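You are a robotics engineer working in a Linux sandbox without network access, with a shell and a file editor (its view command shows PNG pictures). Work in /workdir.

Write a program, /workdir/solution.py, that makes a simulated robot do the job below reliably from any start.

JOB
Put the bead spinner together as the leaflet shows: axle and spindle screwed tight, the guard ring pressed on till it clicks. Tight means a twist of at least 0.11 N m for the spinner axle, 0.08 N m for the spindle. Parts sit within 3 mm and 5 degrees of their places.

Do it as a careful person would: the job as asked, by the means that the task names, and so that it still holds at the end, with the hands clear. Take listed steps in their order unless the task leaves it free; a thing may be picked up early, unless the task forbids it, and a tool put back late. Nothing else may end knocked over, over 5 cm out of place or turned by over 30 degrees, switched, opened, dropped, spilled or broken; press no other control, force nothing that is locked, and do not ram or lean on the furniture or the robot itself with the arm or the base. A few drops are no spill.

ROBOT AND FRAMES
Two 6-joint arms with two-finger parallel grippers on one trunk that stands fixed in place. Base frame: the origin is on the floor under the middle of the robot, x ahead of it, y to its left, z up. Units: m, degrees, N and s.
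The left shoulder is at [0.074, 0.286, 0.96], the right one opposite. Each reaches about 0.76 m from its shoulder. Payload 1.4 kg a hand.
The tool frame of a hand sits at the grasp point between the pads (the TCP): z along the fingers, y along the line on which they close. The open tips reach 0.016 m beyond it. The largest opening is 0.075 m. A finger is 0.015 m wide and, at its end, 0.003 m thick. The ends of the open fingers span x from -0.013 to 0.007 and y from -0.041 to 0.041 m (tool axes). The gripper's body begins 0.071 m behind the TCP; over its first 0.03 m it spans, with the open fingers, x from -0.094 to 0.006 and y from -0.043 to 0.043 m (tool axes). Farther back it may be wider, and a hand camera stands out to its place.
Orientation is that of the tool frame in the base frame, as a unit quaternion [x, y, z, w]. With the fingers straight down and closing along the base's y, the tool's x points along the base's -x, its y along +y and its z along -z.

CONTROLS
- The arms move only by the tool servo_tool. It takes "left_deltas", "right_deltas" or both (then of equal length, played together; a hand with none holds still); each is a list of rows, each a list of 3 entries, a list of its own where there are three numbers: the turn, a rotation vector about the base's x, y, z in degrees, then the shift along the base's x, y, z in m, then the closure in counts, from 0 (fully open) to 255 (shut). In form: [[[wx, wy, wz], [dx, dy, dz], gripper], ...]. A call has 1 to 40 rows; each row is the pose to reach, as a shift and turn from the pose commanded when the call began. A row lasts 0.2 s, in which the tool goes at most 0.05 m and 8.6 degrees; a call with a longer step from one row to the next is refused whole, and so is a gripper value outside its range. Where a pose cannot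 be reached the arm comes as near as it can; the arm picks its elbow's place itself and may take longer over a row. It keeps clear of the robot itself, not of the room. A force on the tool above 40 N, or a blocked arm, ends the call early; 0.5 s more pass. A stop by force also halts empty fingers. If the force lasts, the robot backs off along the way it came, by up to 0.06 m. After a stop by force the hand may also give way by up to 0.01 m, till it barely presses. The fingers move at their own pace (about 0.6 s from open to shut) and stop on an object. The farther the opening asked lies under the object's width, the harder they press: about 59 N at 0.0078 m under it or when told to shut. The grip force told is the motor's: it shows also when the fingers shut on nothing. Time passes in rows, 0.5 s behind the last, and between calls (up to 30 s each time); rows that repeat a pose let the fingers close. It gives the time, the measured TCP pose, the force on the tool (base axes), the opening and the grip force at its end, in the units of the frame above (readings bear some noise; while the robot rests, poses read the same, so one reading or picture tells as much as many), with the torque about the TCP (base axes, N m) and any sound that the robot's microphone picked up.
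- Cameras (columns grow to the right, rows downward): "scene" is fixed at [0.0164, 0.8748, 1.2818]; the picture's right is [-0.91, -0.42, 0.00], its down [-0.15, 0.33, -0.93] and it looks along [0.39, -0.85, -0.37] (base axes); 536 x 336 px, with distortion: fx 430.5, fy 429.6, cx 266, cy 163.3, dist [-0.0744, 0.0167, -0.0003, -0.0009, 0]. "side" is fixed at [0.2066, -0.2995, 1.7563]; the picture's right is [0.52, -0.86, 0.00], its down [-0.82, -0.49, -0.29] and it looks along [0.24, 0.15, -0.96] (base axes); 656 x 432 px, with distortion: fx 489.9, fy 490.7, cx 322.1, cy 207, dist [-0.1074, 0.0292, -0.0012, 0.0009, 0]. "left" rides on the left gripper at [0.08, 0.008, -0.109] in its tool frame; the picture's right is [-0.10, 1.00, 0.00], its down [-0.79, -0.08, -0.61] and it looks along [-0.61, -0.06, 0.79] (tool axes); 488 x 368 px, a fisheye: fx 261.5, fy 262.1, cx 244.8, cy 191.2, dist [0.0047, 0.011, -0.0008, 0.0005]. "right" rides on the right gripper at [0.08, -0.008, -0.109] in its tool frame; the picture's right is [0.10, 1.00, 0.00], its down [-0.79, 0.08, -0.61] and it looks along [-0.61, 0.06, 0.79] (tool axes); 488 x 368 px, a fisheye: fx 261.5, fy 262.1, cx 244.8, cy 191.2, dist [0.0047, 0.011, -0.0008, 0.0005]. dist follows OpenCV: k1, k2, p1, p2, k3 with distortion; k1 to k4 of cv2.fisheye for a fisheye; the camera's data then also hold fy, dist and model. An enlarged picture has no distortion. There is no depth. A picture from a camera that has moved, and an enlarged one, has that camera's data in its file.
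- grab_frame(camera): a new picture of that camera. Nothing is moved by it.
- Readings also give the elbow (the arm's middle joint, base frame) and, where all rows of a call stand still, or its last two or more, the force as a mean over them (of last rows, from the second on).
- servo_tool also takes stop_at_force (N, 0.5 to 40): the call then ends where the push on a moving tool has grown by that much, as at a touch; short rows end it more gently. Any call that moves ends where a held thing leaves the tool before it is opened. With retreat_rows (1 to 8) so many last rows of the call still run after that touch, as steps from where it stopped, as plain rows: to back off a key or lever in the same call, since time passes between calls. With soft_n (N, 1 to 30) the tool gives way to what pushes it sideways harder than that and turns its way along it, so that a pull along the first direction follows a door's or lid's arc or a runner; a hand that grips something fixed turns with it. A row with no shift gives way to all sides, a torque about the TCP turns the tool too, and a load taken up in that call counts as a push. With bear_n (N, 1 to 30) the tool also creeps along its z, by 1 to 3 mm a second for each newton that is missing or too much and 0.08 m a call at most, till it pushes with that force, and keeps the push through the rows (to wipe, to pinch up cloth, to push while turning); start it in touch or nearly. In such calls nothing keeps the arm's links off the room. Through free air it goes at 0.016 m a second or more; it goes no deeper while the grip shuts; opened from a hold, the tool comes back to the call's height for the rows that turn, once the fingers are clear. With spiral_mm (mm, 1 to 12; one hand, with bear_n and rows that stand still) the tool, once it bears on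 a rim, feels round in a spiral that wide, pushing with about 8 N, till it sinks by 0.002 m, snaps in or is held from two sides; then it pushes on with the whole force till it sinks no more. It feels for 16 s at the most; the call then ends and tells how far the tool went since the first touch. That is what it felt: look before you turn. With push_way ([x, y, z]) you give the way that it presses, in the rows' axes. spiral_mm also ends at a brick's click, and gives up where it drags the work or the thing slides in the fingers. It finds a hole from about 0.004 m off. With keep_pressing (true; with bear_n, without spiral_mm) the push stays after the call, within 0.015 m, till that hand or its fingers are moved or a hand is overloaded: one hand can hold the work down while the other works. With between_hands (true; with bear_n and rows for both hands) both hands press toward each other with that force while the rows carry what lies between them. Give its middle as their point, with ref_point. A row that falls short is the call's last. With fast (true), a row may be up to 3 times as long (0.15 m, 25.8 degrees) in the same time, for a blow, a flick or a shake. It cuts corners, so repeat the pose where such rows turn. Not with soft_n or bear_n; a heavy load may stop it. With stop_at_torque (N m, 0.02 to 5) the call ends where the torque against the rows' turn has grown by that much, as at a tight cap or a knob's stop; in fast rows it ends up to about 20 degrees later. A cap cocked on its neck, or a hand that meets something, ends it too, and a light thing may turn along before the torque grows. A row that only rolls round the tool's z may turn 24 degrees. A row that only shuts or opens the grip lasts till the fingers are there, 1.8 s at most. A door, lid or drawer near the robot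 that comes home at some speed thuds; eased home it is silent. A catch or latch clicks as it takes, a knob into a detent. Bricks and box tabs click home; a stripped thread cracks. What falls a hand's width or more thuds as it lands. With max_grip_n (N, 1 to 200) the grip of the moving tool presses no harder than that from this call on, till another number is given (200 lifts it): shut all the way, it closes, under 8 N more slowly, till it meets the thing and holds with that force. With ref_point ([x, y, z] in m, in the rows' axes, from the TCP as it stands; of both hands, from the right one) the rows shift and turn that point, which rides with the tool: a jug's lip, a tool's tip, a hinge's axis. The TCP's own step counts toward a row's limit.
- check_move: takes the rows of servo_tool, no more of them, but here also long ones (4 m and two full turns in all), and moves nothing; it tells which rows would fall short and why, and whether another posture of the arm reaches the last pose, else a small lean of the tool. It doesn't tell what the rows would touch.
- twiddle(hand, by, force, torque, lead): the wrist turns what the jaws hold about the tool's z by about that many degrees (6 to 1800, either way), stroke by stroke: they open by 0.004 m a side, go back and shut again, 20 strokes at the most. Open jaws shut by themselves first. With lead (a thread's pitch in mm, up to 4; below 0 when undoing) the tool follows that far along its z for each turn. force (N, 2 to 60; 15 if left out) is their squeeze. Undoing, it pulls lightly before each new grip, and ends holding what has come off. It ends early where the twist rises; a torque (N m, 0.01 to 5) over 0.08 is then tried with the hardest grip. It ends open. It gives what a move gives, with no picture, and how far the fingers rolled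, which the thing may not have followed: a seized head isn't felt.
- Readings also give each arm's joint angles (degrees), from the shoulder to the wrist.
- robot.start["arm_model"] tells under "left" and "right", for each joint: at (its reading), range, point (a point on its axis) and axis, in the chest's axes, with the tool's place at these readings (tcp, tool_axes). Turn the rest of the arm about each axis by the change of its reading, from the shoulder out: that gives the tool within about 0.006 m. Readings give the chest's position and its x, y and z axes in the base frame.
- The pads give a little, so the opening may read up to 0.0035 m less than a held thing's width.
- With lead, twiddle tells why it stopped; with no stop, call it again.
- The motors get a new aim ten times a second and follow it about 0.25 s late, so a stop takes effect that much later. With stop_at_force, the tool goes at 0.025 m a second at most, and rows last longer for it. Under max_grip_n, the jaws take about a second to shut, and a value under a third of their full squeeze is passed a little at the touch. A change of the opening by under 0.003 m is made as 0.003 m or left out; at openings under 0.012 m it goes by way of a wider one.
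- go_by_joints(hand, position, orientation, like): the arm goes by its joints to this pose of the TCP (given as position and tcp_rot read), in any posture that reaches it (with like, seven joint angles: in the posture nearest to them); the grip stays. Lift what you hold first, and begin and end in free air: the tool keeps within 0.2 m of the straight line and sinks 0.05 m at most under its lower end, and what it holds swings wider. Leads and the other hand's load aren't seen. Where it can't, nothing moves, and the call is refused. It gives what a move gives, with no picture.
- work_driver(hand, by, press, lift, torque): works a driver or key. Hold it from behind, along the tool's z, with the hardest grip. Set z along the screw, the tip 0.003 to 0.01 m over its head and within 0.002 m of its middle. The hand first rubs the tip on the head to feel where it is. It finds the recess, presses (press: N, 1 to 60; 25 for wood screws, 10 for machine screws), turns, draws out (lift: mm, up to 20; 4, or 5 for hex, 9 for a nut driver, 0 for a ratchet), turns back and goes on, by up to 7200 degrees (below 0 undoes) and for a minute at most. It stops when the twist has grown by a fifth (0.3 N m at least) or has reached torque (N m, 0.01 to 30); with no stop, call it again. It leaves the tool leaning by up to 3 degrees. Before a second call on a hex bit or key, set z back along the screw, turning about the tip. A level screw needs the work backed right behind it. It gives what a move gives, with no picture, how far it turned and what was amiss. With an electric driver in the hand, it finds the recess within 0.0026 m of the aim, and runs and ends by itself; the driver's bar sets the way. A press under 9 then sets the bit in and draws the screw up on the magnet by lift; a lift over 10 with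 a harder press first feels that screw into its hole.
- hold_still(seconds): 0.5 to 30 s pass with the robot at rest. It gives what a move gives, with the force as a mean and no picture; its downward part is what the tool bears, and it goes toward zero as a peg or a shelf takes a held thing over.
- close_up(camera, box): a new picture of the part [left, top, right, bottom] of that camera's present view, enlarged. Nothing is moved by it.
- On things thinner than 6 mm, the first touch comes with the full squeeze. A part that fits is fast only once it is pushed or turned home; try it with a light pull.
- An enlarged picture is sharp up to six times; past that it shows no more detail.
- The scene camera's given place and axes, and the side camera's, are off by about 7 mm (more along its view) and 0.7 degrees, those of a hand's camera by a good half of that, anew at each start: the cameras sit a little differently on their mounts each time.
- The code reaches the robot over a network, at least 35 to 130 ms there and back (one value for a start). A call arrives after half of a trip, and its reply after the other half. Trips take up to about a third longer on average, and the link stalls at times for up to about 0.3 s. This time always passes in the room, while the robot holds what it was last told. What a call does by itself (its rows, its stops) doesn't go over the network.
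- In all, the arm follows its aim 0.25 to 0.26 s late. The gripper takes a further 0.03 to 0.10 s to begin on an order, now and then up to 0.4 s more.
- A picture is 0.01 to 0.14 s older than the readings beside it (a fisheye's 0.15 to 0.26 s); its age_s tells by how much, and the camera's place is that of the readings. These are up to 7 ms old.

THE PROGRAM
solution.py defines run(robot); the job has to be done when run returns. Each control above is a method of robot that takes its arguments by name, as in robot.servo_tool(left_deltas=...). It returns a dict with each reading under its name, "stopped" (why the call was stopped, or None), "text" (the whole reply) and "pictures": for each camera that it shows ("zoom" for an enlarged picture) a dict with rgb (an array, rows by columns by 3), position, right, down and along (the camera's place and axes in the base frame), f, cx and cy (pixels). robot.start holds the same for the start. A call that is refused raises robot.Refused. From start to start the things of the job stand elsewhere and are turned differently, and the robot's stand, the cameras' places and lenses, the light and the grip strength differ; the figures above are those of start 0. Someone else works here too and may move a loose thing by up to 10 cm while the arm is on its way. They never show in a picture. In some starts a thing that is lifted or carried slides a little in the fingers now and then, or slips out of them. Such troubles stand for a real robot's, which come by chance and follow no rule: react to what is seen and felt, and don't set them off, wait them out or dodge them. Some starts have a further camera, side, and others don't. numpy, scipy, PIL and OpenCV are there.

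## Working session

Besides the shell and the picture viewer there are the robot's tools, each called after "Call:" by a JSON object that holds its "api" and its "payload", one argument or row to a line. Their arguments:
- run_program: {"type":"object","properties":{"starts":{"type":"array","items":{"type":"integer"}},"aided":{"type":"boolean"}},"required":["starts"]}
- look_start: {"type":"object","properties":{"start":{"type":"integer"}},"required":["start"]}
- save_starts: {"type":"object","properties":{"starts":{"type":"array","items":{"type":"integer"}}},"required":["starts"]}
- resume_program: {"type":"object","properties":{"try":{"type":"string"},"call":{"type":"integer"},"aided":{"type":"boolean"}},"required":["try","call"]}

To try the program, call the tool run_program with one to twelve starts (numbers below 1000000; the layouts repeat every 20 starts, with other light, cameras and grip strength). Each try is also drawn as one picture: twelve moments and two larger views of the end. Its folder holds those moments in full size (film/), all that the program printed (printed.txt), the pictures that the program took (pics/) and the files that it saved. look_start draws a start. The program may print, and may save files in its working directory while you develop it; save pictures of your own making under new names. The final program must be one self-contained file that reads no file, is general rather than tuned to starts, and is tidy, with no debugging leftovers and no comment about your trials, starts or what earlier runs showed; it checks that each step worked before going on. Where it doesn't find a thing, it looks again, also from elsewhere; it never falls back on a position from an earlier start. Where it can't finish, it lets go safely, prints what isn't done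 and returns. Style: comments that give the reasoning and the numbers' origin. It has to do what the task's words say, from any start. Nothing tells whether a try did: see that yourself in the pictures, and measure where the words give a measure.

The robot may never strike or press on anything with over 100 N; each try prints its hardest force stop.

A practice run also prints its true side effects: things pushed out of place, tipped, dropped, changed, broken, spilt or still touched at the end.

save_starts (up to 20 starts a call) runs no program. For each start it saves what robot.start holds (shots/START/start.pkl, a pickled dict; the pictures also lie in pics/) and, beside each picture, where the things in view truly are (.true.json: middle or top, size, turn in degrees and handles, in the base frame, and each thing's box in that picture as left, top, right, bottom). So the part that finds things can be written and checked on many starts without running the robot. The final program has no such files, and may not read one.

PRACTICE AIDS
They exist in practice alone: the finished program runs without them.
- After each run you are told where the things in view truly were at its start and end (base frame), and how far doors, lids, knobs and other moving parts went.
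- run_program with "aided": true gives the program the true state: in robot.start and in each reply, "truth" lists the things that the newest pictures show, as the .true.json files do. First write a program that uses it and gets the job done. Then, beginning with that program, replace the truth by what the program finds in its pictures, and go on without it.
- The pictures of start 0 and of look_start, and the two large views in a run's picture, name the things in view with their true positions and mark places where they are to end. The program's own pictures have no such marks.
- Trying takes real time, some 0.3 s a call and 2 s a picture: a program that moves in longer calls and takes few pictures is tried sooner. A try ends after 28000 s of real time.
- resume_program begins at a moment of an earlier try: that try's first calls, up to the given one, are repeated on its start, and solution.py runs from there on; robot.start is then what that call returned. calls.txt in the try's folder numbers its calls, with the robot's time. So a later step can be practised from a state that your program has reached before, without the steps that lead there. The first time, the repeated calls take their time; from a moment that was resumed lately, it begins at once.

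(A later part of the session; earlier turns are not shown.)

```bash
cd /workdir; cat src/f_bench.py; cat dev/lab.py dev/z8.py dev/z1.py
```

```text
# ---------------------------------------------------------------- the kit, and ways to hold it

def grip(point, lean, pad):
    """A part's pose in the tool frame when that point of the pads lies on this point of the part
    (both in mm) and the fingers lean so far from the part's axis."""
    return inv(pose(np.array(point) * MM, leaning(0, lean)) @ pose(-np.array(pad) * MM))


def across(height, width):
    """A hold on a lying part, as its width and grips: across it at this height, leaning either way."""
    return width, [pose(r=rot(Z, roll)) @ grip((0, 0, height), lean, (0, 0, 12))
                   for lean in range(50, 140, 10) for roll in (0, 180)]


def endwise(height, width, over):
    """A hold on a lying part that needs no room beside it: the tips pinch the two faces that lie about
    this height, so far over its axis."""
    return width, [inv(pose(np.array([-over, 0, height]) * MM, np.c_[way * Y, way * Z, X]) @ pose(-TIP * Z))
                   for way in (1, -1)]


class Part:
    """A part of the kit, with its seat in the foot's frame, the ways (tilt, level) in which it may
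    rest, its width in the grips in which it can be put in, and its slot in the rack; all in mm."""

    def __init__(self, name, shape, seat, rests, width, grips, holds=(), slot=None):
        self.name, self.shape, self.seat = name, shape, np.array(seat) * MM
        self.rests = [resting(shape, *rest) for rest in rests]
        self.width, self.grips = width * MM, grips
        self.opening = min(self.width + 18 * MM, 0.052)
        self.slot = slot and np.array(slot) * MM
        self.bulk, self.standoff = shape.surface(4 * MM)[0], 0.055
        # How to take it when it lies and has to be laid anew, with the fingers clear of the rest of it.
        self.holds = [(wide * MM, [held for held in some if not any(
            in_gripper(carry(held, shape.surface(1.5 * MM)[0]) + slip * X, (wide + 5) * MM, 1 * MM).any()
            for slip in (-4 * MM, 4 * MM))]) for wide, some in holds]
        self.place = None              # its pose while it is loose and in no hand, if that is known
        self.astray = False            # whether it has fallen, or was not where it should be
        self.mounted, self.proud = False, 0.0
        self.threaded, self.fast = False, False        # fast: it can no longer be lifted off
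        self.base = None               # the part to measure its place from, if not the foot


def kit():
    """The parts in the leaflet's order. Levels: 15 on the rack, 20.5 on the foot."""
    def bearing(name, seat, slot):
        # On the bare table only the very ends of the fingers can take it.
        return Part(name, BEARING, (-23, 0, seat), [(0, 0), (0, 15), (0, 20.5), (0, 25)], 22,
                    [grip((0, 0, 3.5), lean, (1, 0, 11)) for lean in (0, 10, 20, 30, 40)]
                    + [grip((0, 0, 5), lean, (2, 0, 14)) for lean in (0, 15, 30)], slot=(slot, 0, 25))

    # A lying axle only just balances on its collar; once moved, it tips onto its shaft.
    axle = Part("axle", AXLE, (-23, 0, 12), [(105, 0), (90, 0), (105, 20.5), (0, 12)], 7,
                [grip((0, 0, 40), lean, (0, 0, 9)) for lean in (25, 35, 45, 55)],
                [across(14.4, 26), across(36, 7.7), endwise(14.2, 12, 7.1)])
    # The sleeve is taken high up, for its pedestal in the rack is as wide as it is.
    sleeve = Part("sleeve", SLEEVE, (-23, 0, 41), [(0, 0), (0, 25), (90, 0), (90, 20.5)], 14,
                  [grip((0, 0, 12.5), lean, (1, 0, 11)) for lean in (0, 10, 20, 30, 40)]
                  + [grip((0, 0, 8), 68, (0, 0, 12))], [across(8, 14), endwise(8, 16, -2)], (-48, 0, 25))
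    bowl = Part("bowl", BOWL, (-23, 0, 34), [(0, 0), (0, 20.5)], 34,
                [grip((0, 0, 40), lean, (0, 0, 8)) for lean in (5, 15, 25, 35, 45)])
    ring = Part("guard ring", RING, (-23, 0, 62), [(0, 0), (0, 20.5), (0, 62)], 3.6,
                [grip((0, side * 37.7, 15.5), lean, (3.5, 0, 17.5))
                 for side in (1, -1) for lean in (5, 15, 25, 35, 45)])
    # The spindle lies on the table, so it is taken across and ends up in level fingers.
    spindle = Part("spindle", SPINDLE, (-23, 0, 82), [(97, 0), (97, 20.5)], 12.8,
                   [grip((0, 0, 50), lean, (0, 0, 11.5)) for lean in (70, 73, 76)],
                   [across(48, 13), across(12, 24), across(60, 12.3)])
    spindle.base, axle.threaded, spindle.threaded = ring, True, True
    needle = Part("needle", NEEDLE, (63, 0, 5), [(90, 0), (90, 20.5), (0, 4)], 11.4,
                  [grip((0, 0, 38), lean, (0, 0, 11)) for lean in (15, 30, 45, 55)]
                  + [grip((0, 0, 38), 57, (-2, 0, 13.5))], [across(25, 12)], (81, 0, 4))
    # The fingers must pass the hook, whichever way it points, so all the room that it sweeps counts.
    needle.bulk = np.vstack([needle.bulk, STEM] + [HOOK[::4] @ rot(Z, turn) - drop * Z for turn in range(0, 360, 20)
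                                                   for drop in np.arange(0, 0.05, 8 * MM)])
    needle.opening, needle.standoff = 0.056, 0.085
    return (axle, bearing("first bearing", 34, -90), sleeve, bearing("second bearing", 57, -6), bowl,
            ring, spindle, needle)


# ---------------------------------------------------------------- choosing poses

@functools.cache
def gripper(opening):
    """Points on the fingers, the gripper's body, the wrist and the camera, in the tool frame."""
    plate = np.array([(x, y, z) for z in np.linspace(FINGER_Z[0], TIP, 17)
                      for sweep_x in [np.interp(z, FINGER_Z, FINGER_SWEEP)]
                      for x in np.linspace(sweep_x, FINGER_EDGE, int((FINGER_EDGE - sweep_x) / 0.006) + 2)
                      for y in (0, np.interp(z, FINGER_Z, FINGER_BACK))]) + opening / 2 * Y
    solids = [((-0.094, -0.045, -0.14), (0.006, 0.045, -0.066)),
              ((-0.08, -0.035, -0.2), (-0.01, 0.035, -0.14)),
              ((0.006, -0.022, -0.124), (0.094, 0.022, -0.094))]
    return np.vstack([plate, plate * [1, -1, 1]] + [box(*np.array(s), 0.012) for s in solids])


def all_round(place, turns=range(-180, 180, 10)):
    """A part's pose, turned about the part's own axis."""
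    return [place @ pose(r=rot(Z, turn)) for turn in turns]


class Space:
    """What is in the way, as a cloud of points, and how hard the hand is to push down there."""

    # The front of the robot's own platform, with the margin that the robot keeps from it.
    PLATFORM = box(np.array([0.16, -0.44, 0.72]), np.array([0.175, 0.44, 0.84]), 8 * MM)
    FAR = 0.03

    def __init__(self, clouds, push, shunned):
        self.tree, self.push, self.shunned = cKDTree(np.vstack([self.PLATFORM, *clouds])), push, shunned

    def distance(self, points):
        return min(self.FAR, self.tree.query(points, distance_upper_bound=self.FAR)[0].min())

    def clearance(self, tool, opening):
        """How far the hand stays from things and from the table, which the tips may come near."""
        points = gripper(round(opening, 3))
        placed = carry(tool, points)
        over_table = (placed[:, 2] - TABLE + 3 * MM * (points[:, 2] > 0.008)).min()
        return over_table if over_table < 4 * MM else min(over_table, self.distance(placed))

    def cost(self, side, tool, opening, rise=0.0):
        """What speaks against a pose and the way up from it: joints near their limits, things near
        the hand, a soft arm, and earlier failures. Points are about 4 mm apart, so anything nearer may be touching."""
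        room = joint_room(side, tool)
        if room > 2 and rise:
            room = min(room, joint_room(side, raised(tool, rise)) + 3)
        gap = self.clearance(tool, opening) if room > 2 else 0
        if gap < 4 * MM:
            return np.inf
        # An aim more than about 0.125 m ahead of the tool counts as a blocked arm.
        q = joints_for(side, tool)
        ahead = np.linalg.norm((chain(side, q + lead(side, q, -self.push * Z, PAD))[0] - tool)[:3, 3])
        failures = sum(side == arm and np.linalg.norm(difference(tool, there) / np.repeat([0.1, 25], 3)) < 1
                       for arm, there in self.shunned)
        return (np.exp((2 - room) / 10) + 1.5 * np.exp((4 * MM - gap) / (5 * MM)) + (ahead / 0.075) ** 3
                + 0.4 * failures)

    def ways(self, side, places, held, opening, rise=0.0):
        """(cost, tool pose) for a part in one grip at each of these places."""
        return [(self.cost(side, place @ inv(held), opening, rise), place @ inv(held)) for place in places]

    def longest_stroke(self, sides, place, grips, opening, most, rise=0.055, apart_from=None):
        """The best clockwise stroke about a standing part: (cost, side, first tool pose, degrees).
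        Another hand's pose may be given; the arms then need 65 degrees between their headings."""
        strokes = []
        for side, held in itertools.product(sides, grips):
            costs, tools = zip(*self.ways(side, all_round(pose(place[:3, 3])), held, opening, rise))
            if apart_from is not None:
                costs = [cost if ARM_SIGN[side] * (bearing_of(tool[:3, 2]) - bearing_of(apart_from[:3, 2])) > 65
                         else np.inf for cost, tool in zip(costs, tools)]
            for first, steps in itertools.product(range(len(costs)), range(3, most // 10 + 1)):
                if steps <= first:
                    strokes.append((max(costs[first - steps:first + 1]) + 1.2 * most / (10 * steps),
                                    side, tools[first], 10 * steps))
        return cheapest(strokes, "no arm has room to turn it" if apart_from is None else None)


def cheapest(options, lack=None):
    """The option whose first entry, its cost, is least; Trouble or None if none is possible."""
    best = min(options, key=lambda option: option[0], default=[np.inf])
    if np.isfinite(best[0]):
        return best
    if lack:
        raise Trouble(lack)


def hook_risk(held, turn, opening):
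    """What speaks against a grip on the needle whose hook is turned so: the fingers would meet the
    wire, or they would if they were some mm off."""
    hook = carry(held @ pose(r=rot(Z, turn)), HOOK)
    return sum(cost for slip, cost in ((0, np.inf), (3 * MM, 1.2), (6 * MM, 0.6)) if any(
        in_gripper(hook + way * slip * held[:3, 0], opening, 1.5 * MM).any() for way in (1, -1)))


def lookouts(side, point, turn, distance):
    """Tool poses from which a point shows in the half of the picture that the fingers leave free,
    the steepest first."""
    axes = [leaning(bearing_of(point - ARM_BASE[side]) + turn, lean) for lean in range(0, 60, 5)]
    tools = [pose(point - r @ ([0.08, 0, -0.109] + distance * rot(Y, -19) @ Z), r) for r in axes]
    return [tool for tool in tools if joint_room(side, tool) > 5 and tool[0, 3] > 0.2]


PARKED = {"left": pose([0.22, 0.42, 0.98], leaning(30, 0)),
          "right": pose([0.22, -0.42, 0.98], leaning(-30, 0))}
OTHER = {"left": "right", "right": "left"}
ACROSS = range(-30, 40, 10)       # how far the fingers may be tipped across a lying part


# ---- development helpers
import pickle,time,sys,os,traceback
np.set_printoptions(precision=2,suppress=True,linewidth=170)
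def overlay(fits,scale=1,gamma=0.8,view=None):
    v=view or fits[0].view;im=cv2.resize((255*(v.lens['rgb']/255.)**gamma).astype(np.uint8),None,fx=scale,fy=scale,interpolation=cv2.INTER_CUBIC)
    for k,f in enumerate(fits):
        p,uv,n,c=f.outline()
        if len(p)<2: continue
        g,ok=f.edges(uv,n,c,3)
        for u,o,gg in zip(uv,ok,g):
            x,y=(int(round(t)) for t in (u+.5)*scale-.5)
            cv2.rectangle(im,(x,y),(x+1,y+1),(0,255,255) if o and abs(gg)<1.3 else (255,0,255),-1)
        cv2.putText(im,'%.2f/%d'%(f.support,f.count),(30,28+14*k),0,0.45,(255,255,0),1)
    return im
NPIC=[0];SPY=[]
def keep(im,tag=''):
    im=np.ascontiguousarray(im);cv2.putText(im,tag,(30,14),0,0.45,(255,255,0),1);cv2.imwrite('o%03d.jpg'%NPIC[0],im[...,::-1]);NPIC[0]+=1;return NPIC[0]-1
def mm(d): return np.round(np.array(d)*([1e3]*3+[1]*3)[:len(d)],1)
def log(*a):
    if SPY:
        with open('log.txt','a') as f: print('%4d %6.1f'%(SPY[0].n,SPY[0].t),*a,file=f)
class Spy:
    """wraps the robot: remembers truths and texts"""
    def __init__(s,robot,n=0): SPY[:]=[s];s._r=robot;s.start=robot.start;s.Refused=robot.Refused;s.truth={};s._see(robot.start);s.f=open('replies.txt','w');s.t=robot.start.get('t',0);s.n=n
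    def _see(s,r):
        seen={}
        for t in r.get('truth') or []: seen.setdefault(t['name'],[]).append(t)
        s.truth.update(seen);s.seen=seen
    def __getattr__(s,n):
        def call(**k):
            s.n+=1;r=getattr(s._r,n)(**k)
            if r.get('truth'): s._see(r)
            s.t=r.get('t',s.t)
            s.f.write('--- %d %s %s\n%s\n'%(s.n,n,{a:(b if 'deltas' not in a else (len(b),np.round(b[-1][0],1),np.round(np.array(b[-1][1])*1e3,1),b[-1][2])) for a,b in k.items()},r['text'][:1500]));s.f.flush()
            odd=[l for l in r['text'].split('\n') if not l.startswith(('left_','right_','chest','t:','left joints','right joints','stops so far'))]
            if odd and n in('servo_tool','hold_still'): log('SAID',' | '.join(odd)[:250])
            return r
        return call
def tell(*names):
    r=SPY[0]
    return ' '.join('T:%s %s y%d t%d z%s'%(n[-6:],t['centre'][:2],t['yaw'],t['tilt'],t['foot_top_z'][0]) for n in names for t in r.seen.get(n,[]))
SHAPES={k:v for k,v in list(globals().items()) if k.isupper() and hasattr(v,'outline')}
def shape_name(sh): return next((k for k,v in SHAPES.items() if v is sh),type(sh).__name__)
class Pk(pickle.Pickler):
    def persistent_id(s,o):
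        if isinstance(o,Spy): return 'robot'
        if isinstance(o,type) and o.__name__ in globals() and globals()[o.__name__] is o: return 'class:'+o.__name__
        if hasattr(o,'outline') and not isinstance(o,type) and shape_name(o) in SHAPES: return shape_name(o)
class Upk(pickle.Unpickler):
    def persistent_load(s,k): return (SPY[0] if SPY else None) if k=='robot' else globals()[k[6:]] if k.startswith('class:') else SHAPES[k]
def save(o,path,mode='wb'):
    with open(path,mode) as f: Pk(f).dump(o)
def restore(path):
    with open(path,'rb') as f: return Upk(f).load()
def dump(job,name):
    r=SPY[0];save(dict(job=job,start=r.start,n=r.n),'job_%s.pkl'%name);log('DUMP',name)
def undump(robot,path):
    r=Spy(robot);d=restore(path);r.start=d['start'];r.n=d['n'];fresh={p.name:p for p in kit()}
    for p in d['job'].parts: p.__dict__.update({k:v for k,v in fresh[p.name].__dict__.items() if k not in('place','mounted','proud','fast','base','astray')});p.__dict__.setdefault('astray',False);p.base=fresh[p.name].base and d['job'].ring
    return d['job']
def record(f,tag):
    if not SPY: return
    v=f.view;k=keep(overlay([f]),tag)
    save(dict(lens=v.lens,tint=v.tint,tool=v.tool,mount=v.mount,opening=v.opening,shape=f.shape,guess=f.guess,spread=np.linalg.inv(f.prior),covers=f.covers,pose=f.pose,support=f.support,truth=SPY[0].seen,tag=tag),'fit%03d.pkl'%k)
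    log('  o%03d'%k,tag,'%.2f/%d s%.1f'%(f.support,f.count,f.surprise),mm(difference(f.guess,f.pose)))
def wrap_method(cls,name,after):
    old=getattr(cls,name)
    def new(s,*a,**k):
        r=old(s,*a,**k);after(s,r,*a,**k);return r
    setattr(cls,name,new)
wrap_method(Bench,'look',lambda s,f,hand,shape,*a,**k:record(f,hand.side[0]+' '+shape_name(shape)))
wrap_method(Calibration,'observe',lambda s,r,hand,f:record(f,hand.side[0]+' sight'))
def _found(s,r,views):
    log('FOUND foot',mm(s.foot[:3,3])[:2],round(s.calibration.state[26]),'rack',None if s.rack is None else mm(s.rack[:3,3])[:2],*['%s %s'%(p.name[-6:],None if p.place is None else (*np.int32(mm(carry(p.place,p.shape.middle))).tolist(),int(bearing_of(p.place[:3,2])),int(angle(p.place[:3,2],Z)))) for p in s.parts if not p.mounted])
    if SPY: save(dict(views=views,job=s,truth=SPY[0].truth),'survey%d.pkl'%s.surveys)
wrap_method(Bench,'find_all',_found)
def _plan(s,r,side,part,tool,*a,**k): log('AT',part.name,side,'hd %d lean %d room %d'%(bearing_of(-tool[:3,0]+tool[:3,2]),angle(tool[:3,2],-Z),joint_room(side,tool)),'miss',mm(difference(r[0].tool,r[0].meant))[:3])
wrap_method(Bench,'approach',_plan)
def _insp(s,r,part,hand=None): log('INSPECTED',part.name,mm(carry(part.place,part.shape.middle)),int(bearing_of(part.place[:3,2])),int(angle(part.place[:3,2],Z)),tell(TRUE[part.name]))
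wrap_method(Bench,'inspect',_insp)
wrap_method(Hand,'shut',lambda s,r,*a:log('shut',s.side,s.opening))
wrap_method(Hand,'twist',lambda s,r,n:log('twist',n,round(r,2),tell('spinner axle' if s.opening>.02 else 'spindle'),tell('spinner foot' if s.opening>.02 else 'spinner bowl')))
def _press(s,r,path,force,at,slant=0):
    if s.part: log('press',force,'short',mm(carry(s.tool,at)-carry(path[-1],at)))
wrap_method(Hand,'press',_press)
TRUE={'axle':'spinner axle','first bearing':'ball bearing','second bearing':'ball bearing','sleeve':'spacer sleeve','bowl':'spinner bowl','guard ring':'guard ring','spindle':'spindle','needle':'beading needle'}
wrap_method(Bench,'confirm',lambda s,r,hand,part,proud:log('CONFIRMED',part.name,tell(TRUE[part.name],'spinner foot')))
wrap_method(Job,'see_hook',lambda s,r:log('HOOK',round(r,1),'world',round(wrap(r+bearing_of(s.place(s.needle)[:3,0])),1),tell('beading needle','spinner foot')))
wrap_method(Job,'next_needle_move',lambda s,r,h:log('MOVE',r[0],'lean',round(angle(r[1][:3,2],-Z)),r[2:]))
_attempt=Job.attempt
def attempt(s,action,*a):
    def spy(*a):
        try: action(*a)
        except (Trouble,s.robot.Refused) as e: log('TROUBLE',e,[(f.name,f.lineno) for f in traceback.extract_tb(e.__traceback__)][1:]);raise
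    return _attempt(s,spy,*a)
Job.attempt=attempt
def drive(job,first=0,last=99,only=None):
    for i,(name,step) in enumerate(job.steps()):
        if first<=i<=last and (only is None or i in only):
            dump(job,str(i));log('STEP',i,name)
            if not job.do(step): print('FAILED',name);break
    dump(job,'end')
    for hand in job.hands.values(): job.attempt(job.park,hand)
def _play(s,r,**k):
    if np.linalg.norm(s.push)>3 and not s.part and s.closure<255: log('push',np.round(s.push,1),'felt',s.reply[s.side+'_wrist_force'],'short',mm(difference(s.meant,s.tool)),'lead',mm([np.linalg.norm((chain(s.side,s.aim)[0]-chain(s.side,s.read)[0])[:3,3])]),tell('guard ring'))
wrap_method(Hand,'play',_play)
_hs=hook_scores
def hook_scores(view,place):
    r=_hs(view,place);b=HOOK_TURNS[r.argmax()];log('hookview',b,round(r.max(),1),round(r[abs(wrap(HOOK_TURNS-b))>25].max(),1),'hd',round(bearing_of(view.tool[:3,1])-90));return r
_settle=Hand.settle
def settle(s,target,*a,**k):
    try: _settle(s,target,*a,**k)
    finally:
        m=difference(s.tool,target)[:3]
        if np.linalg.norm(m)>4*MM: log('MISS',s.side,mm(m))
Hand.settle=settle

# drop tests: let parts fall on their way to the foot
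def run(robot):
    r=Spy(robot);job=Job(r);seed=int(abs(r.start['pictures']['left']['rgb'].astype(int).sum()))%100000;rng=np.random.default_rng(seed)
    names=[p.name for p in job.parts]
    todo=set(rng.choice(names[1:4],1))|set(rng.choice(names[4:6],1))|set(rng.choice(names[6:8],1))
    if rng.random()<.5: todo|=set(rng.choice(names,1))
    log('TODROP',[str(t) for t in todo])
    follow,put_in=Hand.follow,Bench.put_in;armed=[False]
    def put(s,hand,*a):
        armed[0]=hand.part.name in todo;return put_in(s,hand,*a)
    def fol(s,path):
        if armed[0] and s.part:
            armed[0]=False;todo.discard(s.part.name);k=int(rng.uniform(0.1,0.85)*len(path))+1
            follow(s,path[:k]);where=mm(carry(s.tool@s.held,s.part.shape.middle));s.open(s.opening+0.006);s.queue([s.meant]*3);s.play();s.go(raised(s.meant,0.03));s.shut(30);s.picture()
            log('DROPPED',s.part.name,k,len(path),where,tell(TRUE[s.part.name]));raise Trouble('test drop')
        return follow(s,path)
    Hand.follow,Bench.put_in=fol,put
    drive(job)
def run(robot): drive(Job(Spy(robot)))
```

```bash
cd /workdir; sed -n 1,300p src/g_handling.py
```

```text
# ---------------------------------------------------------------- taking and bringing things

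class Bench:
    """The two hands, what they know of the things before them, and how they handle them."""

    def __init__(self, robot):
        self.calibration = Calibration()
        self.hands = {side: Hand(robot, side, self.calibration) for side in ARM_BASE}
        self.parts = kit()
        self.axle, *self.stack, self.bowl, self.ring, self.spindle, self.needle = self.parts
        self.rack, self.surveys = None, 0
        self.shunned = []              # (side, tool pose) at which the present step has gone wrong
        self.clutter, self.front, self.left = np.zeros((0, 3)), 0.0, 0.0

    # -- what is where

    @property
    def foot(self):
        return self.calibration.foot

    def seat(self, part):
        return self.foot @ pose(part.seat)

    def place(self, part):
        return raised(self.seat(part), part.proud) if part.mounted else part.place

    def holder(self, part):
        return next((hand for hand in self.hands.values() if hand.part is part), None)

    def fixtures(self):
        foot = [(FOOT, self.foot)] if self.surveys else []
        if self.rack is None:
            return foot
        return foot + [(RACK, self.rack)] + [(PEG, self.rack @ pose(x * X)) for x in PEGS]

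    def placed(self, but):
        return [part for part in self.parts if part is not but and self.place(part) is not None]

    def things(self, but=None):
        """(shape, pose) of all that is known to stand or lie about."""
        return self.fixtures() + [(part.shape, self.place(part)) for part in self.placed(but)]

    def space(self, but=None, more=(), push=0):
        return Space([self.clutter, *more]
                     + [carry(place, shape.surface(4 * MM)[0]) for shape, place in self.fixtures()]
                     + [carry(self.place(part), part.bulk) for part in self.placed(but)], push, self.shunned)

    def covers(self, hand, shapes, near, but=None):
        """What may hide these shapes at a point from a hand's camera."""
        things = self.things(but) + ([(hand.part.shape, hand.tool @ hand.held)] if hand.part else [])
        return [(shape, place) for shape, place in things if shape not in shapes
                and np.linalg.norm(carry(place, shape.middle) - near) < shape.size / 2 + 0.09]

    # -- getting about

    def travel(self, hand, target):
        """Take the lowest way on which the hand, and the part in it, stay clear of everything."""
        side, start, other = hand.side, hand.meant, self.hands[OTHER[hand.side]]
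        space = self.space(more=[carry(other.tool, gripper(round(other.opening, 3)))])

        def gap(tool):
            bulk = carry(tool @ hand.held, hand.part.bulk) if hand.part else tool[None, :3, 3]
            return min(space.clearance(tool, hand.opening), space.distance(bulk), bulk[:, 2].min() - TABLE)

        ends = [joints_for(side, start), joints_for(side, target)]
        if ends[1] is None:
            raise Trouble(f"the {side} arm cannot reach there")
        enough, ways = min(0.02, 0.8 * gap(start), 0.8 * gap(target)), []
        for lift in (None, 0, 0.03, 0.06, 0.1, 0.15, 0.21):
            over = [overhead(side, t, max(start[2, 3], target[2, 3]) + lift)
                    for t in (start, target) if lift is not None]
            path = sweep(side, [ends[0], *over, ends[1]])
            ways.append((-min(gap(t) for a, b in zip([start] + path, path)
                              for t in straight(a, b, 0.02, 5)), path))
            if -ways[-1][0] >= enough:
                break
        hand.follow(cheapest(ways)[1])

    def park(self, hand):
        if np.linalg.norm((hand.meant - PARKED[hand.side])[:3, 3]) > 0.04:
            self.travel(hand, PARKED[hand.side])

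    def use(self, side):
        """That hand, with the other one out of its way."""
        self.park(self.hands[OTHER[side]])
        return self.hands[side]

    # -- looking

    def sight(self, hand):
        """Fit the foot in the whole view, which tells where the hand really is."""
        view, calibration = hand.picture(), self.calibration
        if not hand.part:
            hand.find_mount(view.lens)
            view.mount = hand.mount

        def fit_foot():
            return Fit(view, FOOT, self.foot, calibration.foot_spread(hand),
                       self.covers(hand, [FOOT], self.foot[:3, 3]))

        def other_places():
            if self.surveys:
                yield self.foot
            found = search([view], FOOT, [resting(FOOT)], rise=8 * MM)
            if found and found.merit > 0.5:
                # What is built on it hides the marks that tell the foot's ends apart.
                flipped = self.axle.mounted and found.pose[:3, 0] @ self.foot[:3, 0] < 0
                yield found.pose @ pose(r=rot(Z, 180 * flipped))

        # A foot that has slid along one of its sides still fits by half, so any doubt is followed up.
        fit = fit_foot() if self.surveys else None
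        for place in other_places() if fit is None or fit.support < 0.8 else ():
            before = calibration.state.copy(), calibration.cov.copy()
            calibration.foot_is_near(place)
            anew = fit_foot()
            if anew.count > 40 and anew.support > max(0.6, fit.support + 0.1 if fit else 0):
                fit, self.surveys = anew, max(1, self.surveys)
            else:
                calibration.state, calibration.cov = before
        seen = fit is not None and fit.support > 0.55 and fit.count > 25
        if seen:
            calibration.observe(hand, fit)
        return view, seen

    def look(self, hand, shape, place, doubt, but=None, detail=None):
        """Fit a shape in an enlarged picture of where it should be, or of one point of it."""
        middle = carry(place, shape.middle) if detail is None else detail
        size = 0.65 * shape.size if detail is None else 0.05
        view = hand.picture(middle, size + 2 * np.sqrt(doubt.diagonal()[:3].max()))
        own = [member for member, _ in shape.members] if isinstance(shape, Stack) else [shape]
        return Fit(view, shape, place, doubt, self.covers(hand, own, middle, but))

    def hand_over(self, point, unlike=()):
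        """Bring a hand's camera over a point, as steeply as there is room for and from another side
        than these earlier tool poses, and give that hand."""
        space = self.space()
        _, side, tool = cheapest(
            [(space.cost(side, tool, WIDEST) + angle(tool[:3, 2], -Z) / 30, side, tool)
             for side in self.hands for turn in range(-75, 76, 25) for tool in lookouts(side, point, turn, 0.22)
             if all(angle(tool[:3, 1], earlier[:3, 1]) > 45 for earlier in unlike)], "no camera gets near enough")
        self.travel(self.use(side), tool)
        return self.hands[side]

    def inspect(self, part, hand=None):
        """See from close by just how a loose part rests. One that lies may have tipped, which hardly
        shows from square to its axis, so a close call gets a look from another side. One that has
        gone astray may also lean on something."""
        shape, lies, tools, scores, askew = part.shape, part.place[2, 2] < 0.9, [], 0, None
        rests = [rest for rest in part.rests
                 if (rest[2, 2] < 0.9) == lies and self.may_rest(shape, at_rest(shape, rest, part.place))]
        while (rests or part.astray) and len(tools) < 3:
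            middle = carry(part.place, shape.middle)
            hand = hand if hand and not tools else self.hand_over(middle, tools)
            tools.append(hand.meant)
            view = hand.picture(middle, shape.size + 0.01 * part.astray)
            fits = [Fit(view, shape, place, rest_spread(shape, place, 7 * MM, 2 * MM))
                    for rest in rests for place in [at_rest(shape, rest, part.place)]]
            places = [at_rest(shape, rest, fit.pose) for rest, fit in zip(rests, fits)]
            supports = [fit.support for fit in fits]
            if part.astray:
                # With more freedom an outline always fits a little better, so that counts for less.
                askew = free_fit(view, shape, part.place, askew)
                places, supports = places + [squared(shape, askew.pose, 0)], supports + [askew.support - 0.12]
            scores = scores + np.array(supports)
            best = scores.argmax()
            if scores[best] < 0.33 * len(tools):
                break
            part.place = places[best]
            sure = np.sum(scores[:len(rests)] > scores[best] - 0.15) == 1 if best < len(rests) else len(tools) > 1
            if sure or len(tools) == 3:
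                return
        self.lose(part)

    def survey(self):
        """Look over the table with both hands, from other places each time, and find everything."""
        for x, y, heading in ((0.34, 0.06, -25), (0.33, -0.04, -45), (0.34, 0.18, -10), (0.42, 0.04, -30)):
            if not self.surveys:
                self.travel(self.use("left"), pose([x, y, 1.02], leaning(heading, 20)))
                self.sight(self.hands["left"])
        if not self.surveys:
            raise Trouble("the foot is not to be seen")
        views, change = [], (0, -20, 15)[(self.surveys - 1) % 3]
        self.surveys += 1
        for side, hand in self.hands.items():
            outward = -ARM_SIGN[side]
            for back, aside, turn in ((0.02, 0, -25), (0.06, 0.07, 35), (0.06, 0.18, 0)):
                point = self.foot[:3, 3] + [-back, outward * aside, 0]
                for tool in lookouts(side, point, outward * (turn + change), 0.33)[:1]:
                    self.travel(self.use(side), tool)
                    views.append((self.sight(hand)[0], self.foot))
        # Each view stands right against the foot as that was reckoned at the time.
        for view, foot_then in views:
            if np.linalg.norm(difference(foot_then, self.foot)[:3]) < 0.02:
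                view.tool = self.foot @ inv(foot_then) @ view.tool
        self.find_all([view for view, _ in views])

    def may_rest(self, shape, place):
        """Whether there is something under a part: the table, or else the foot or the rack."""
        outside = min((abs(carry(inv(at) @ place, shape.middle)) - board.half)[:2].max()
                      for board, at in self.fixtures() if isinstance(board, Block))
        return outside < 0.01 if is_lifted(shape, place) else outside > -0.01

    def find_all(self, views):
        """Find the rack and the loose parts, the big ones first: what is found is not taken twice."""
        loose = [part for part in self.parts if not part.mounted and not self.holder(part)]
        self.rack = None
        for part in loose:
            part.place = None
        fit = search(views, RACK, [resting(RACK)], self.things())
        if fit and fit.merit > 0.5:
            self.rack = squared(RACK, fit.pose)
            if self.rack[0, 0] < 0:                    # the needle's end is the far one
                self.rack = self.rack @ pose(r=rot(Z, 180))
        for part in sorted(loose, key=lambda part: (part.slot is not None, part.seat[2])):
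            # One that has gone astray may lie on anything; only what it could be taken for is left out.
            rests = [rest for rest in part.rests if part.astray or not is_lifted(part.shape, rest)]
            others = [(shape, place) for shape, place in self.things() if isinstance(shape, Lathe)
                      and (not part.astray or set(shape.colours) & set(part.shape.colours))]
            fit = self.find_in_rack(views, part) or search(views, part.shape, rests, others, self.may_rest)
            # Bowl and ring are plain to see, and other wood is half like the bowl: they must fit better.
            if fit and fit.merit > (0.58 if part in (self.bowl, self.ring) else 0.42):
                part.place = settled(part.shape, part.rests, fit.pose)
        self.clutter, self.front, self.left = clutter(views, self.things())

    def find_in_rack(self, views, part):
        if self.rack is not None and part.slot is not None:
            place = pose(carry(self.rack, part.slot))
            fits = [Fit(view, part.shape, place, rest_spread(part.shape, place, 3 * MM, 1.5 * MM),
                        [(RACK, self.rack)]) for view in views]
            for fit in fits:
                fit.merit = fit.support * ramp(fit.count, 6, 14)
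            best = sorted(fits, key=lambda fit: fit.merit)[-2:]
            return best[1] if best[0].merit > 0.3 else None

    # -- taking

    def approach(self, side, part, tool, opening, alone=True):
        """Come down to a pose at a part, looking at it on the way. Gives the hand and the part's pose."""
        hand, place = self.use(side) if alone else self.hands[side], self.place(part)
        relative = inv(place) @ tool
        rocking = spread(0, [3, 3, 0], lever=0.035 * Z) if part.base else 0
        hand.open(opening)
        self.travel(hand, raised(tool, part.standoff))
        doubts = 7 * MM, 3 * MM
        # The wide foot tells its distance much better than the axle that stands on it.
        if part is self.axle and part.mounted and self.sight(hand)[1]:
            place, doubts = self.place(part), (2 * MM, 2 * MM)
        for height, doubt in zip((part.standoff, 0.02), doubts):
            hand.settle(raised(place @ relative, height), 2 * MM)
            fit = self.look(hand, part.shape, place, rest_spread(part.shape, place, doubt, doubt / 2.5) + rocking, part)
            if fit.support < 0.25 or fit.surprise > 5:
                self.lose(part)
            middle = carry(fit.pose, part.shape.middle)
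            place = (shifted(place, middle - carry(place, part.shape.middle)) if place[2, 2] > 0.9
                     else squared(part.shape, fit.pose))
            hand.queue(straight(hand.meant, raised(place @ relative, height)))       # aside first, then down
        hand.settle(place @ relative, 1.2 * MM, 6 * MM)
        return hand, place

    @staticmethod
    def lose(part):
        part.place, part.mounted, part.astray = None, part.mounted and part.fast, True
        raise Trouble(f"the {part.name} is not where it should be")

    def shut_on(self, hand, part, width, squeeze):
        """Grip a part. Any other opening than its width means a miss, or a part that is caught askew."""
        opening = hand.opening
        hand.shut(squeeze)
        if not hand.holds(width):
            hand.open(opening)
            self.lose(part)

    def take(self, part, side, tool, held, width, opening):
        hand, _ = self.approach(side, part, tool, opening)
        self.shut_on(hand, part, width, 30)
        miss = (hand.meant - hand.tool)[:3, 3]
        if miss[2] > 3.5 * MM:
            hand.open(opening)
            raise Trouble(f"the fingers may have taken what the {part.name} rests on as well")
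        part.place, part.mounted, part.astray = None, False, False
        hand.part, hand.held_support = part, None
        hand.held = shifted(held, miss @ hand.tool[:3, :3] * [1, 0, 1])      # the pads centre it
        hand.go(raised(hand.tool, 0.035), 6 * MM)
        return hand

    def check_grip(self, hand):
        """See how the part sits in the fingers now. It may have slid, or swung between the pads."""
        def fit_near(place, slide, sway):
            return self.look(hand, hand.part.shape, place, spread(
                [slide, 0.7 * MM, slide], [1.5, sway, 1.5], hand.tool[:3, :3], place[:3, 3] - carry(hand.tool, PAD)))

        if not hand.is_holding:
            raise Trouble(f"the {hand.part.name} has slipped out of the fingers")
        fit = fit_near(hand.tool @ hand.held, 1 * MM, 1.2)
        if fit.support < 0.75 * (hand.held_support or 0.85) or fit.surprise > 4:
            # A wide search also finds false fits, so it has to do clearly better.
            anew = fit_near(fit_near(hand.tool @ hand.held, 6 * MM, 20).pose, 2 * MM, 3)
            fit = anew if anew.support > fit.support + 0.05 else fit
```

```bash
cd /workdir; sed -n 301,470p src/g_handling.py
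```

```text
        if fit.support < 0.35:
            raise Trouble(f"the {hand.part.name} is not as it should be in the fingers")
        hand.held, hand.held_support = inv(fit.view.tool) @ fit.pose, fit.support

    def let_go(self, hand, opening, height):
        hand.open(opening)
        hand.part = None
        hand.go(raised(hand.tool, height), 0.012)

    def ways_to_fetch(self, part, grips=None, goals=None):
        """A function that gives the cheapest (cost, side, tool pose, grip), if any, in which to take
        the part from a place and bring it to one of the goals, which are poses on the foot."""
        space = self.space(part)
        goals = [self.foot @ goal for goal in goals or all_round(pose(part.seat + 5 * MM * Z))]
        ends = [(cheapest(space.ways(side, goals, held, part.opening, 0.08)), side, held)
                for side in self.hands for held in grips or part.grips]

        def way(place):
            places = all_round(place) if place[2, 2] > 0.5 else all_round(place, ACROSS)
            return cheapest([(cost + end[0], side, tool, held) for end, side, held in ends if end
                             for cost, tool in space.ways(side, places, held, part.opening, part.standoff)])

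        return way

    def lay_ready(self, part, way):
        """See to it that there is a way to fetch a loose part, by laying it anew if need be."""
        if part.astray or part.place[2, 2] < 0.9:
            self.inspect(part)
        for _ in range(3):
            if way(part.place):
                return
            self.lay_anew(part, lambda place: (way(place) or [np.inf])[0])
        raise Trouble(f"no arm can take the {part.name} as it has to be put in")

    def fetch(self, part, *how):
        way = self.ways_to_fetch(part, *how)
        self.lay_ready(part, way)
        return self.take(part, *way(part.place)[1:], part.width, part.opening)

    # -- laying down

    def free_places(self, part, near, rests):
        """Ways for a part to rest on the table, well clear of all else and of the edges."""
        spots = plan_grid(0.02).reshape(-1, 3)
        room = self.space(part).tree.query(spots + 0.01 * Z)[0] - part.shape.size / 2
        free = ((room > 8 * MM) & (spots[:, 0] > max(0.25, self.front + 0.04))
                & (spots[:, 0] < min(0.48, self.foot[0, 3] + 0.04)) & (spots[:, 1] < self.left - 0.05))
        merit = 6 * np.minimum(room, 0.03) - np.linalg.norm((spots - near)[:, :2], axis=1)
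        chosen = []
        for spot in spots[free][np.argsort(-merit[free])]:
            if len(chosen) < 5 and all(np.linalg.norm(spot - other) > 0.05 for other in chosen):
                chosen.append(spot)
        return [pose(spot * [1, 1, 0], rot(Z, heading)) @ rest
                for spot in chosen for rest in rests for heading in range(0, 360, 15)]

    def lay_anew(self, part, later):
        """Take a lying part and lay it where the cost of what comes later is least. Where it lies
        close to something, its other holds are tried, and then all with the fingers less open."""
        space, places = self.space(part), self.free_places(part, part.place[:3, 3], part.rests[:1])
        afters = [later(place) + 2 * np.linalg.norm((place - part.place)[:3, 3]) for place in places]
        for spare, (width, grips) in itertools.product((14, 6), part.holds if part.place[2, 2] < 0.9 else ()):
            opening = width + spare * MM
            takes = [(*way, side, held) for side in self.hands for held in grips for way in [
                cheapest(space.ways(side, all_round(part.place, ACROSS), held, opening, part.standoff))] if way]
            best = cheapest([(cost + space.cost(side, place @ inv(held), opening, 0.04) + 2 * after,
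                              side, tool, held, place)
                             for place, after in zip(places, afters) if np.isfinite(after)
                             for cost, tool, side, held in takes])
            if best:
                return self.lay_down(self.take(part, *best[1:4], width, opening), best[4])
        raise Trouble(f"no arm has room at the {part.name}")

    def lay_down(self, hand, place):
        part = hand.part
        self.travel(hand, raised(place @ inv(hand.held), 0.035))
        tool = place @ inv(hand.held)
        hand.settle(raised(tool, 8 * MM), 2 * MM)
        hand.lower(raised(tool, -2 * MM), 1, PAD)
        self.let_go(hand, min(hand.opening + 20 * MM, WIDEST), part.standoff)
        part.place = place
        self.inspect(part, hand)

    def put_aside(self, hand):
        """Lay or stand what the hand holds on a free place, or else set it down just as it is held.
        The fingertips may reach below it."""
        part, space, now = hand.part, self.space(), hand.tool @ hand.held
        lowest = np.vstack([carry(now, part.bulk), carry(hand.tool, gripper(WIDEST))])[:, 2].min()
        as_held = shifted(now, (TABLE - lowest) * Z - carry(now, part.shape.middle) * [1, 1, 0])
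        ways = [(penalty + space.cost(hand.side, place @ inv(hand.held), hand.opening + 20 * MM, 0.035), place)
                for rest, penalty in ((part.rests[0], 0), (resting(part.shape), 0), (as_held, 10))
                for place in self.free_places(part, hand.tool[:3, 3], [raised(rest, 4 * MM)])]
        self.lay_down(hand, cheapest(ways, "there is no place to lay it down")[1])

    # -- putting in

    def best_turn(self, hand, goals, rise):
        """How the held part is turned at the best of these poses on the foot."""
        self.check_grip(hand)
        ways = self.space().ways(hand.side, [self.foot @ goal for goal in goals], hand.held, hand.part.opening, rise)
        return (cheapest(ways, f"the hand has no room to put the {hand.part.name} in")[1] @ hand.held)[:3, :3]

    def put_in(self, hand, turn, mark, mouth, depths, heights):
        """Bring the held part over a point on the foot, turned so, and lower it till it has gone in.

        The mark is what the camera steers by, as (shape, pose on the foot). The part's lower end
        goes in at the mouth, and must then sink to each of the depths in turn. The looks are taken
        from these heights above the mouth."""
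        part, (shape, on_foot) = hand.part, mark
        entry = inv(on_foot) @ pose(mouth)

        def over(height, aside=0):
            return pose(carry(place, entry[:3, 3]) + height * Z + aside, turn) @ inv(hand.held)

        place = self.foot @ on_foot
        self.travel(hand, over(heights[0]))
        # In level fingers the camera loses sight of the foot, and the arm sags in another way.
        doubt = spread(1.3 * MM, 0.5) if self.sight(hand)[1] else spread(4 * MM, 1.2)
        if np.linalg.norm((self.foot @ on_foot - place)[:3, 3]) > 0.02:
            raise Trouble("the foot has been moved")
        place, seen = self.foot @ on_foot, False
        ahead = unit((hand.tool[:3, 2] - hand.tool[:3, 0]) * [1, 1, 0])
        # A picture tells the distance worst, so misses are tried nearer and farther first.
        for along, across in ((0, 0), (1.4, 0), (-1.4, 0), (2.8, 0), (-2.8, 0), (0.7, 1.2), (-0.7, -1.2),
                              (0.7, -1.2), (-0.7, 1.2)):
            for height in heights:
                self.check_grip(hand)
                hand.settle(over(height))
                for wider in (False,) if seen else (False, True):
                    fit = self.look(hand, shape, place, doubt + wider * spread(4 * MM, 0),
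                                    detail=carry(place, entry[:3, 3]) if shape is FOOT else None)
                    if fit.support > (0.55 if shape is FOOT else 0.38) + 0.2 * (wider or fit.surprise > 4):
                        place, seen, doubt = fit.pose, True, spread(1 * MM, 0.5)
                        break
            if not seen:
                raise Trouble(f"the place for the {part.name} is not to be seen")
            heights, aside = heights[-1:], (along * ahead + across * np.cross(Z, ahead)) * MM
            hand.settle(over(2.5 * MM, aside), 0.6 * MM, 0.01)
            for depth in depths:
                hand.lower(over(-depth, aside), 1.5, hand.held[:3, 3])
                if (hand.tool @ hand.held - place @ entry)[2, 3] > -0.6 * depth:
                    break
            else:
                return
            hand.queue([hand.meant])
            hand.go(over(5 * MM, aside), 3 * MM)
        raise Trouble(f"the {part.name} does not go in")

    def confirm(self, hand, part, proud):
        """See that a part which was let go sits so far above its seat."""
        part.mounted, part.proud = True, proud
        limit = 4.5 * MM if self.sight(hand)[1] else 9 * MM
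        place = self.place(part)
        if part.base:
            # The bowl rocks on its bearings, and with it all that it carries.
            base = self.place(part.base)
            fit = self.look(hand, part.base.shape, base, spread(limit, [2, 2, 0.01]), part.base)
            if fit.support > 0.5 and fit.count > 120:
                place, limit = fit.pose @ inv(base) @ place, 4.5 * MM
        fit = self.look(hand, part.shape, place, spread(limit / 2, [0.8, 0.8, 0.01]), part)
        if fit.support < 0.25:
            self.lose(part)
        # A screw that stays standing has caught: turning sets it right, and lifting takes the work along.
        part.fast |= part.threaded
        # One that is caught on its way stands too high; to the sides, the picture is less sure.
        off = carry(fit.pose, part.bulk[:, 2:] * Z) - carry(place, part.bulk[:, 2:] * Z)
        if not part.fast and np.linalg.norm(off * [0.5, 0.5, 1], axis=1).max() > limit:
            part.mounted, part.place, part.astray = False, squared(part.shape, fit.pose), True
            raise Trouble(f"the {part.name} does not sit as it should")
```

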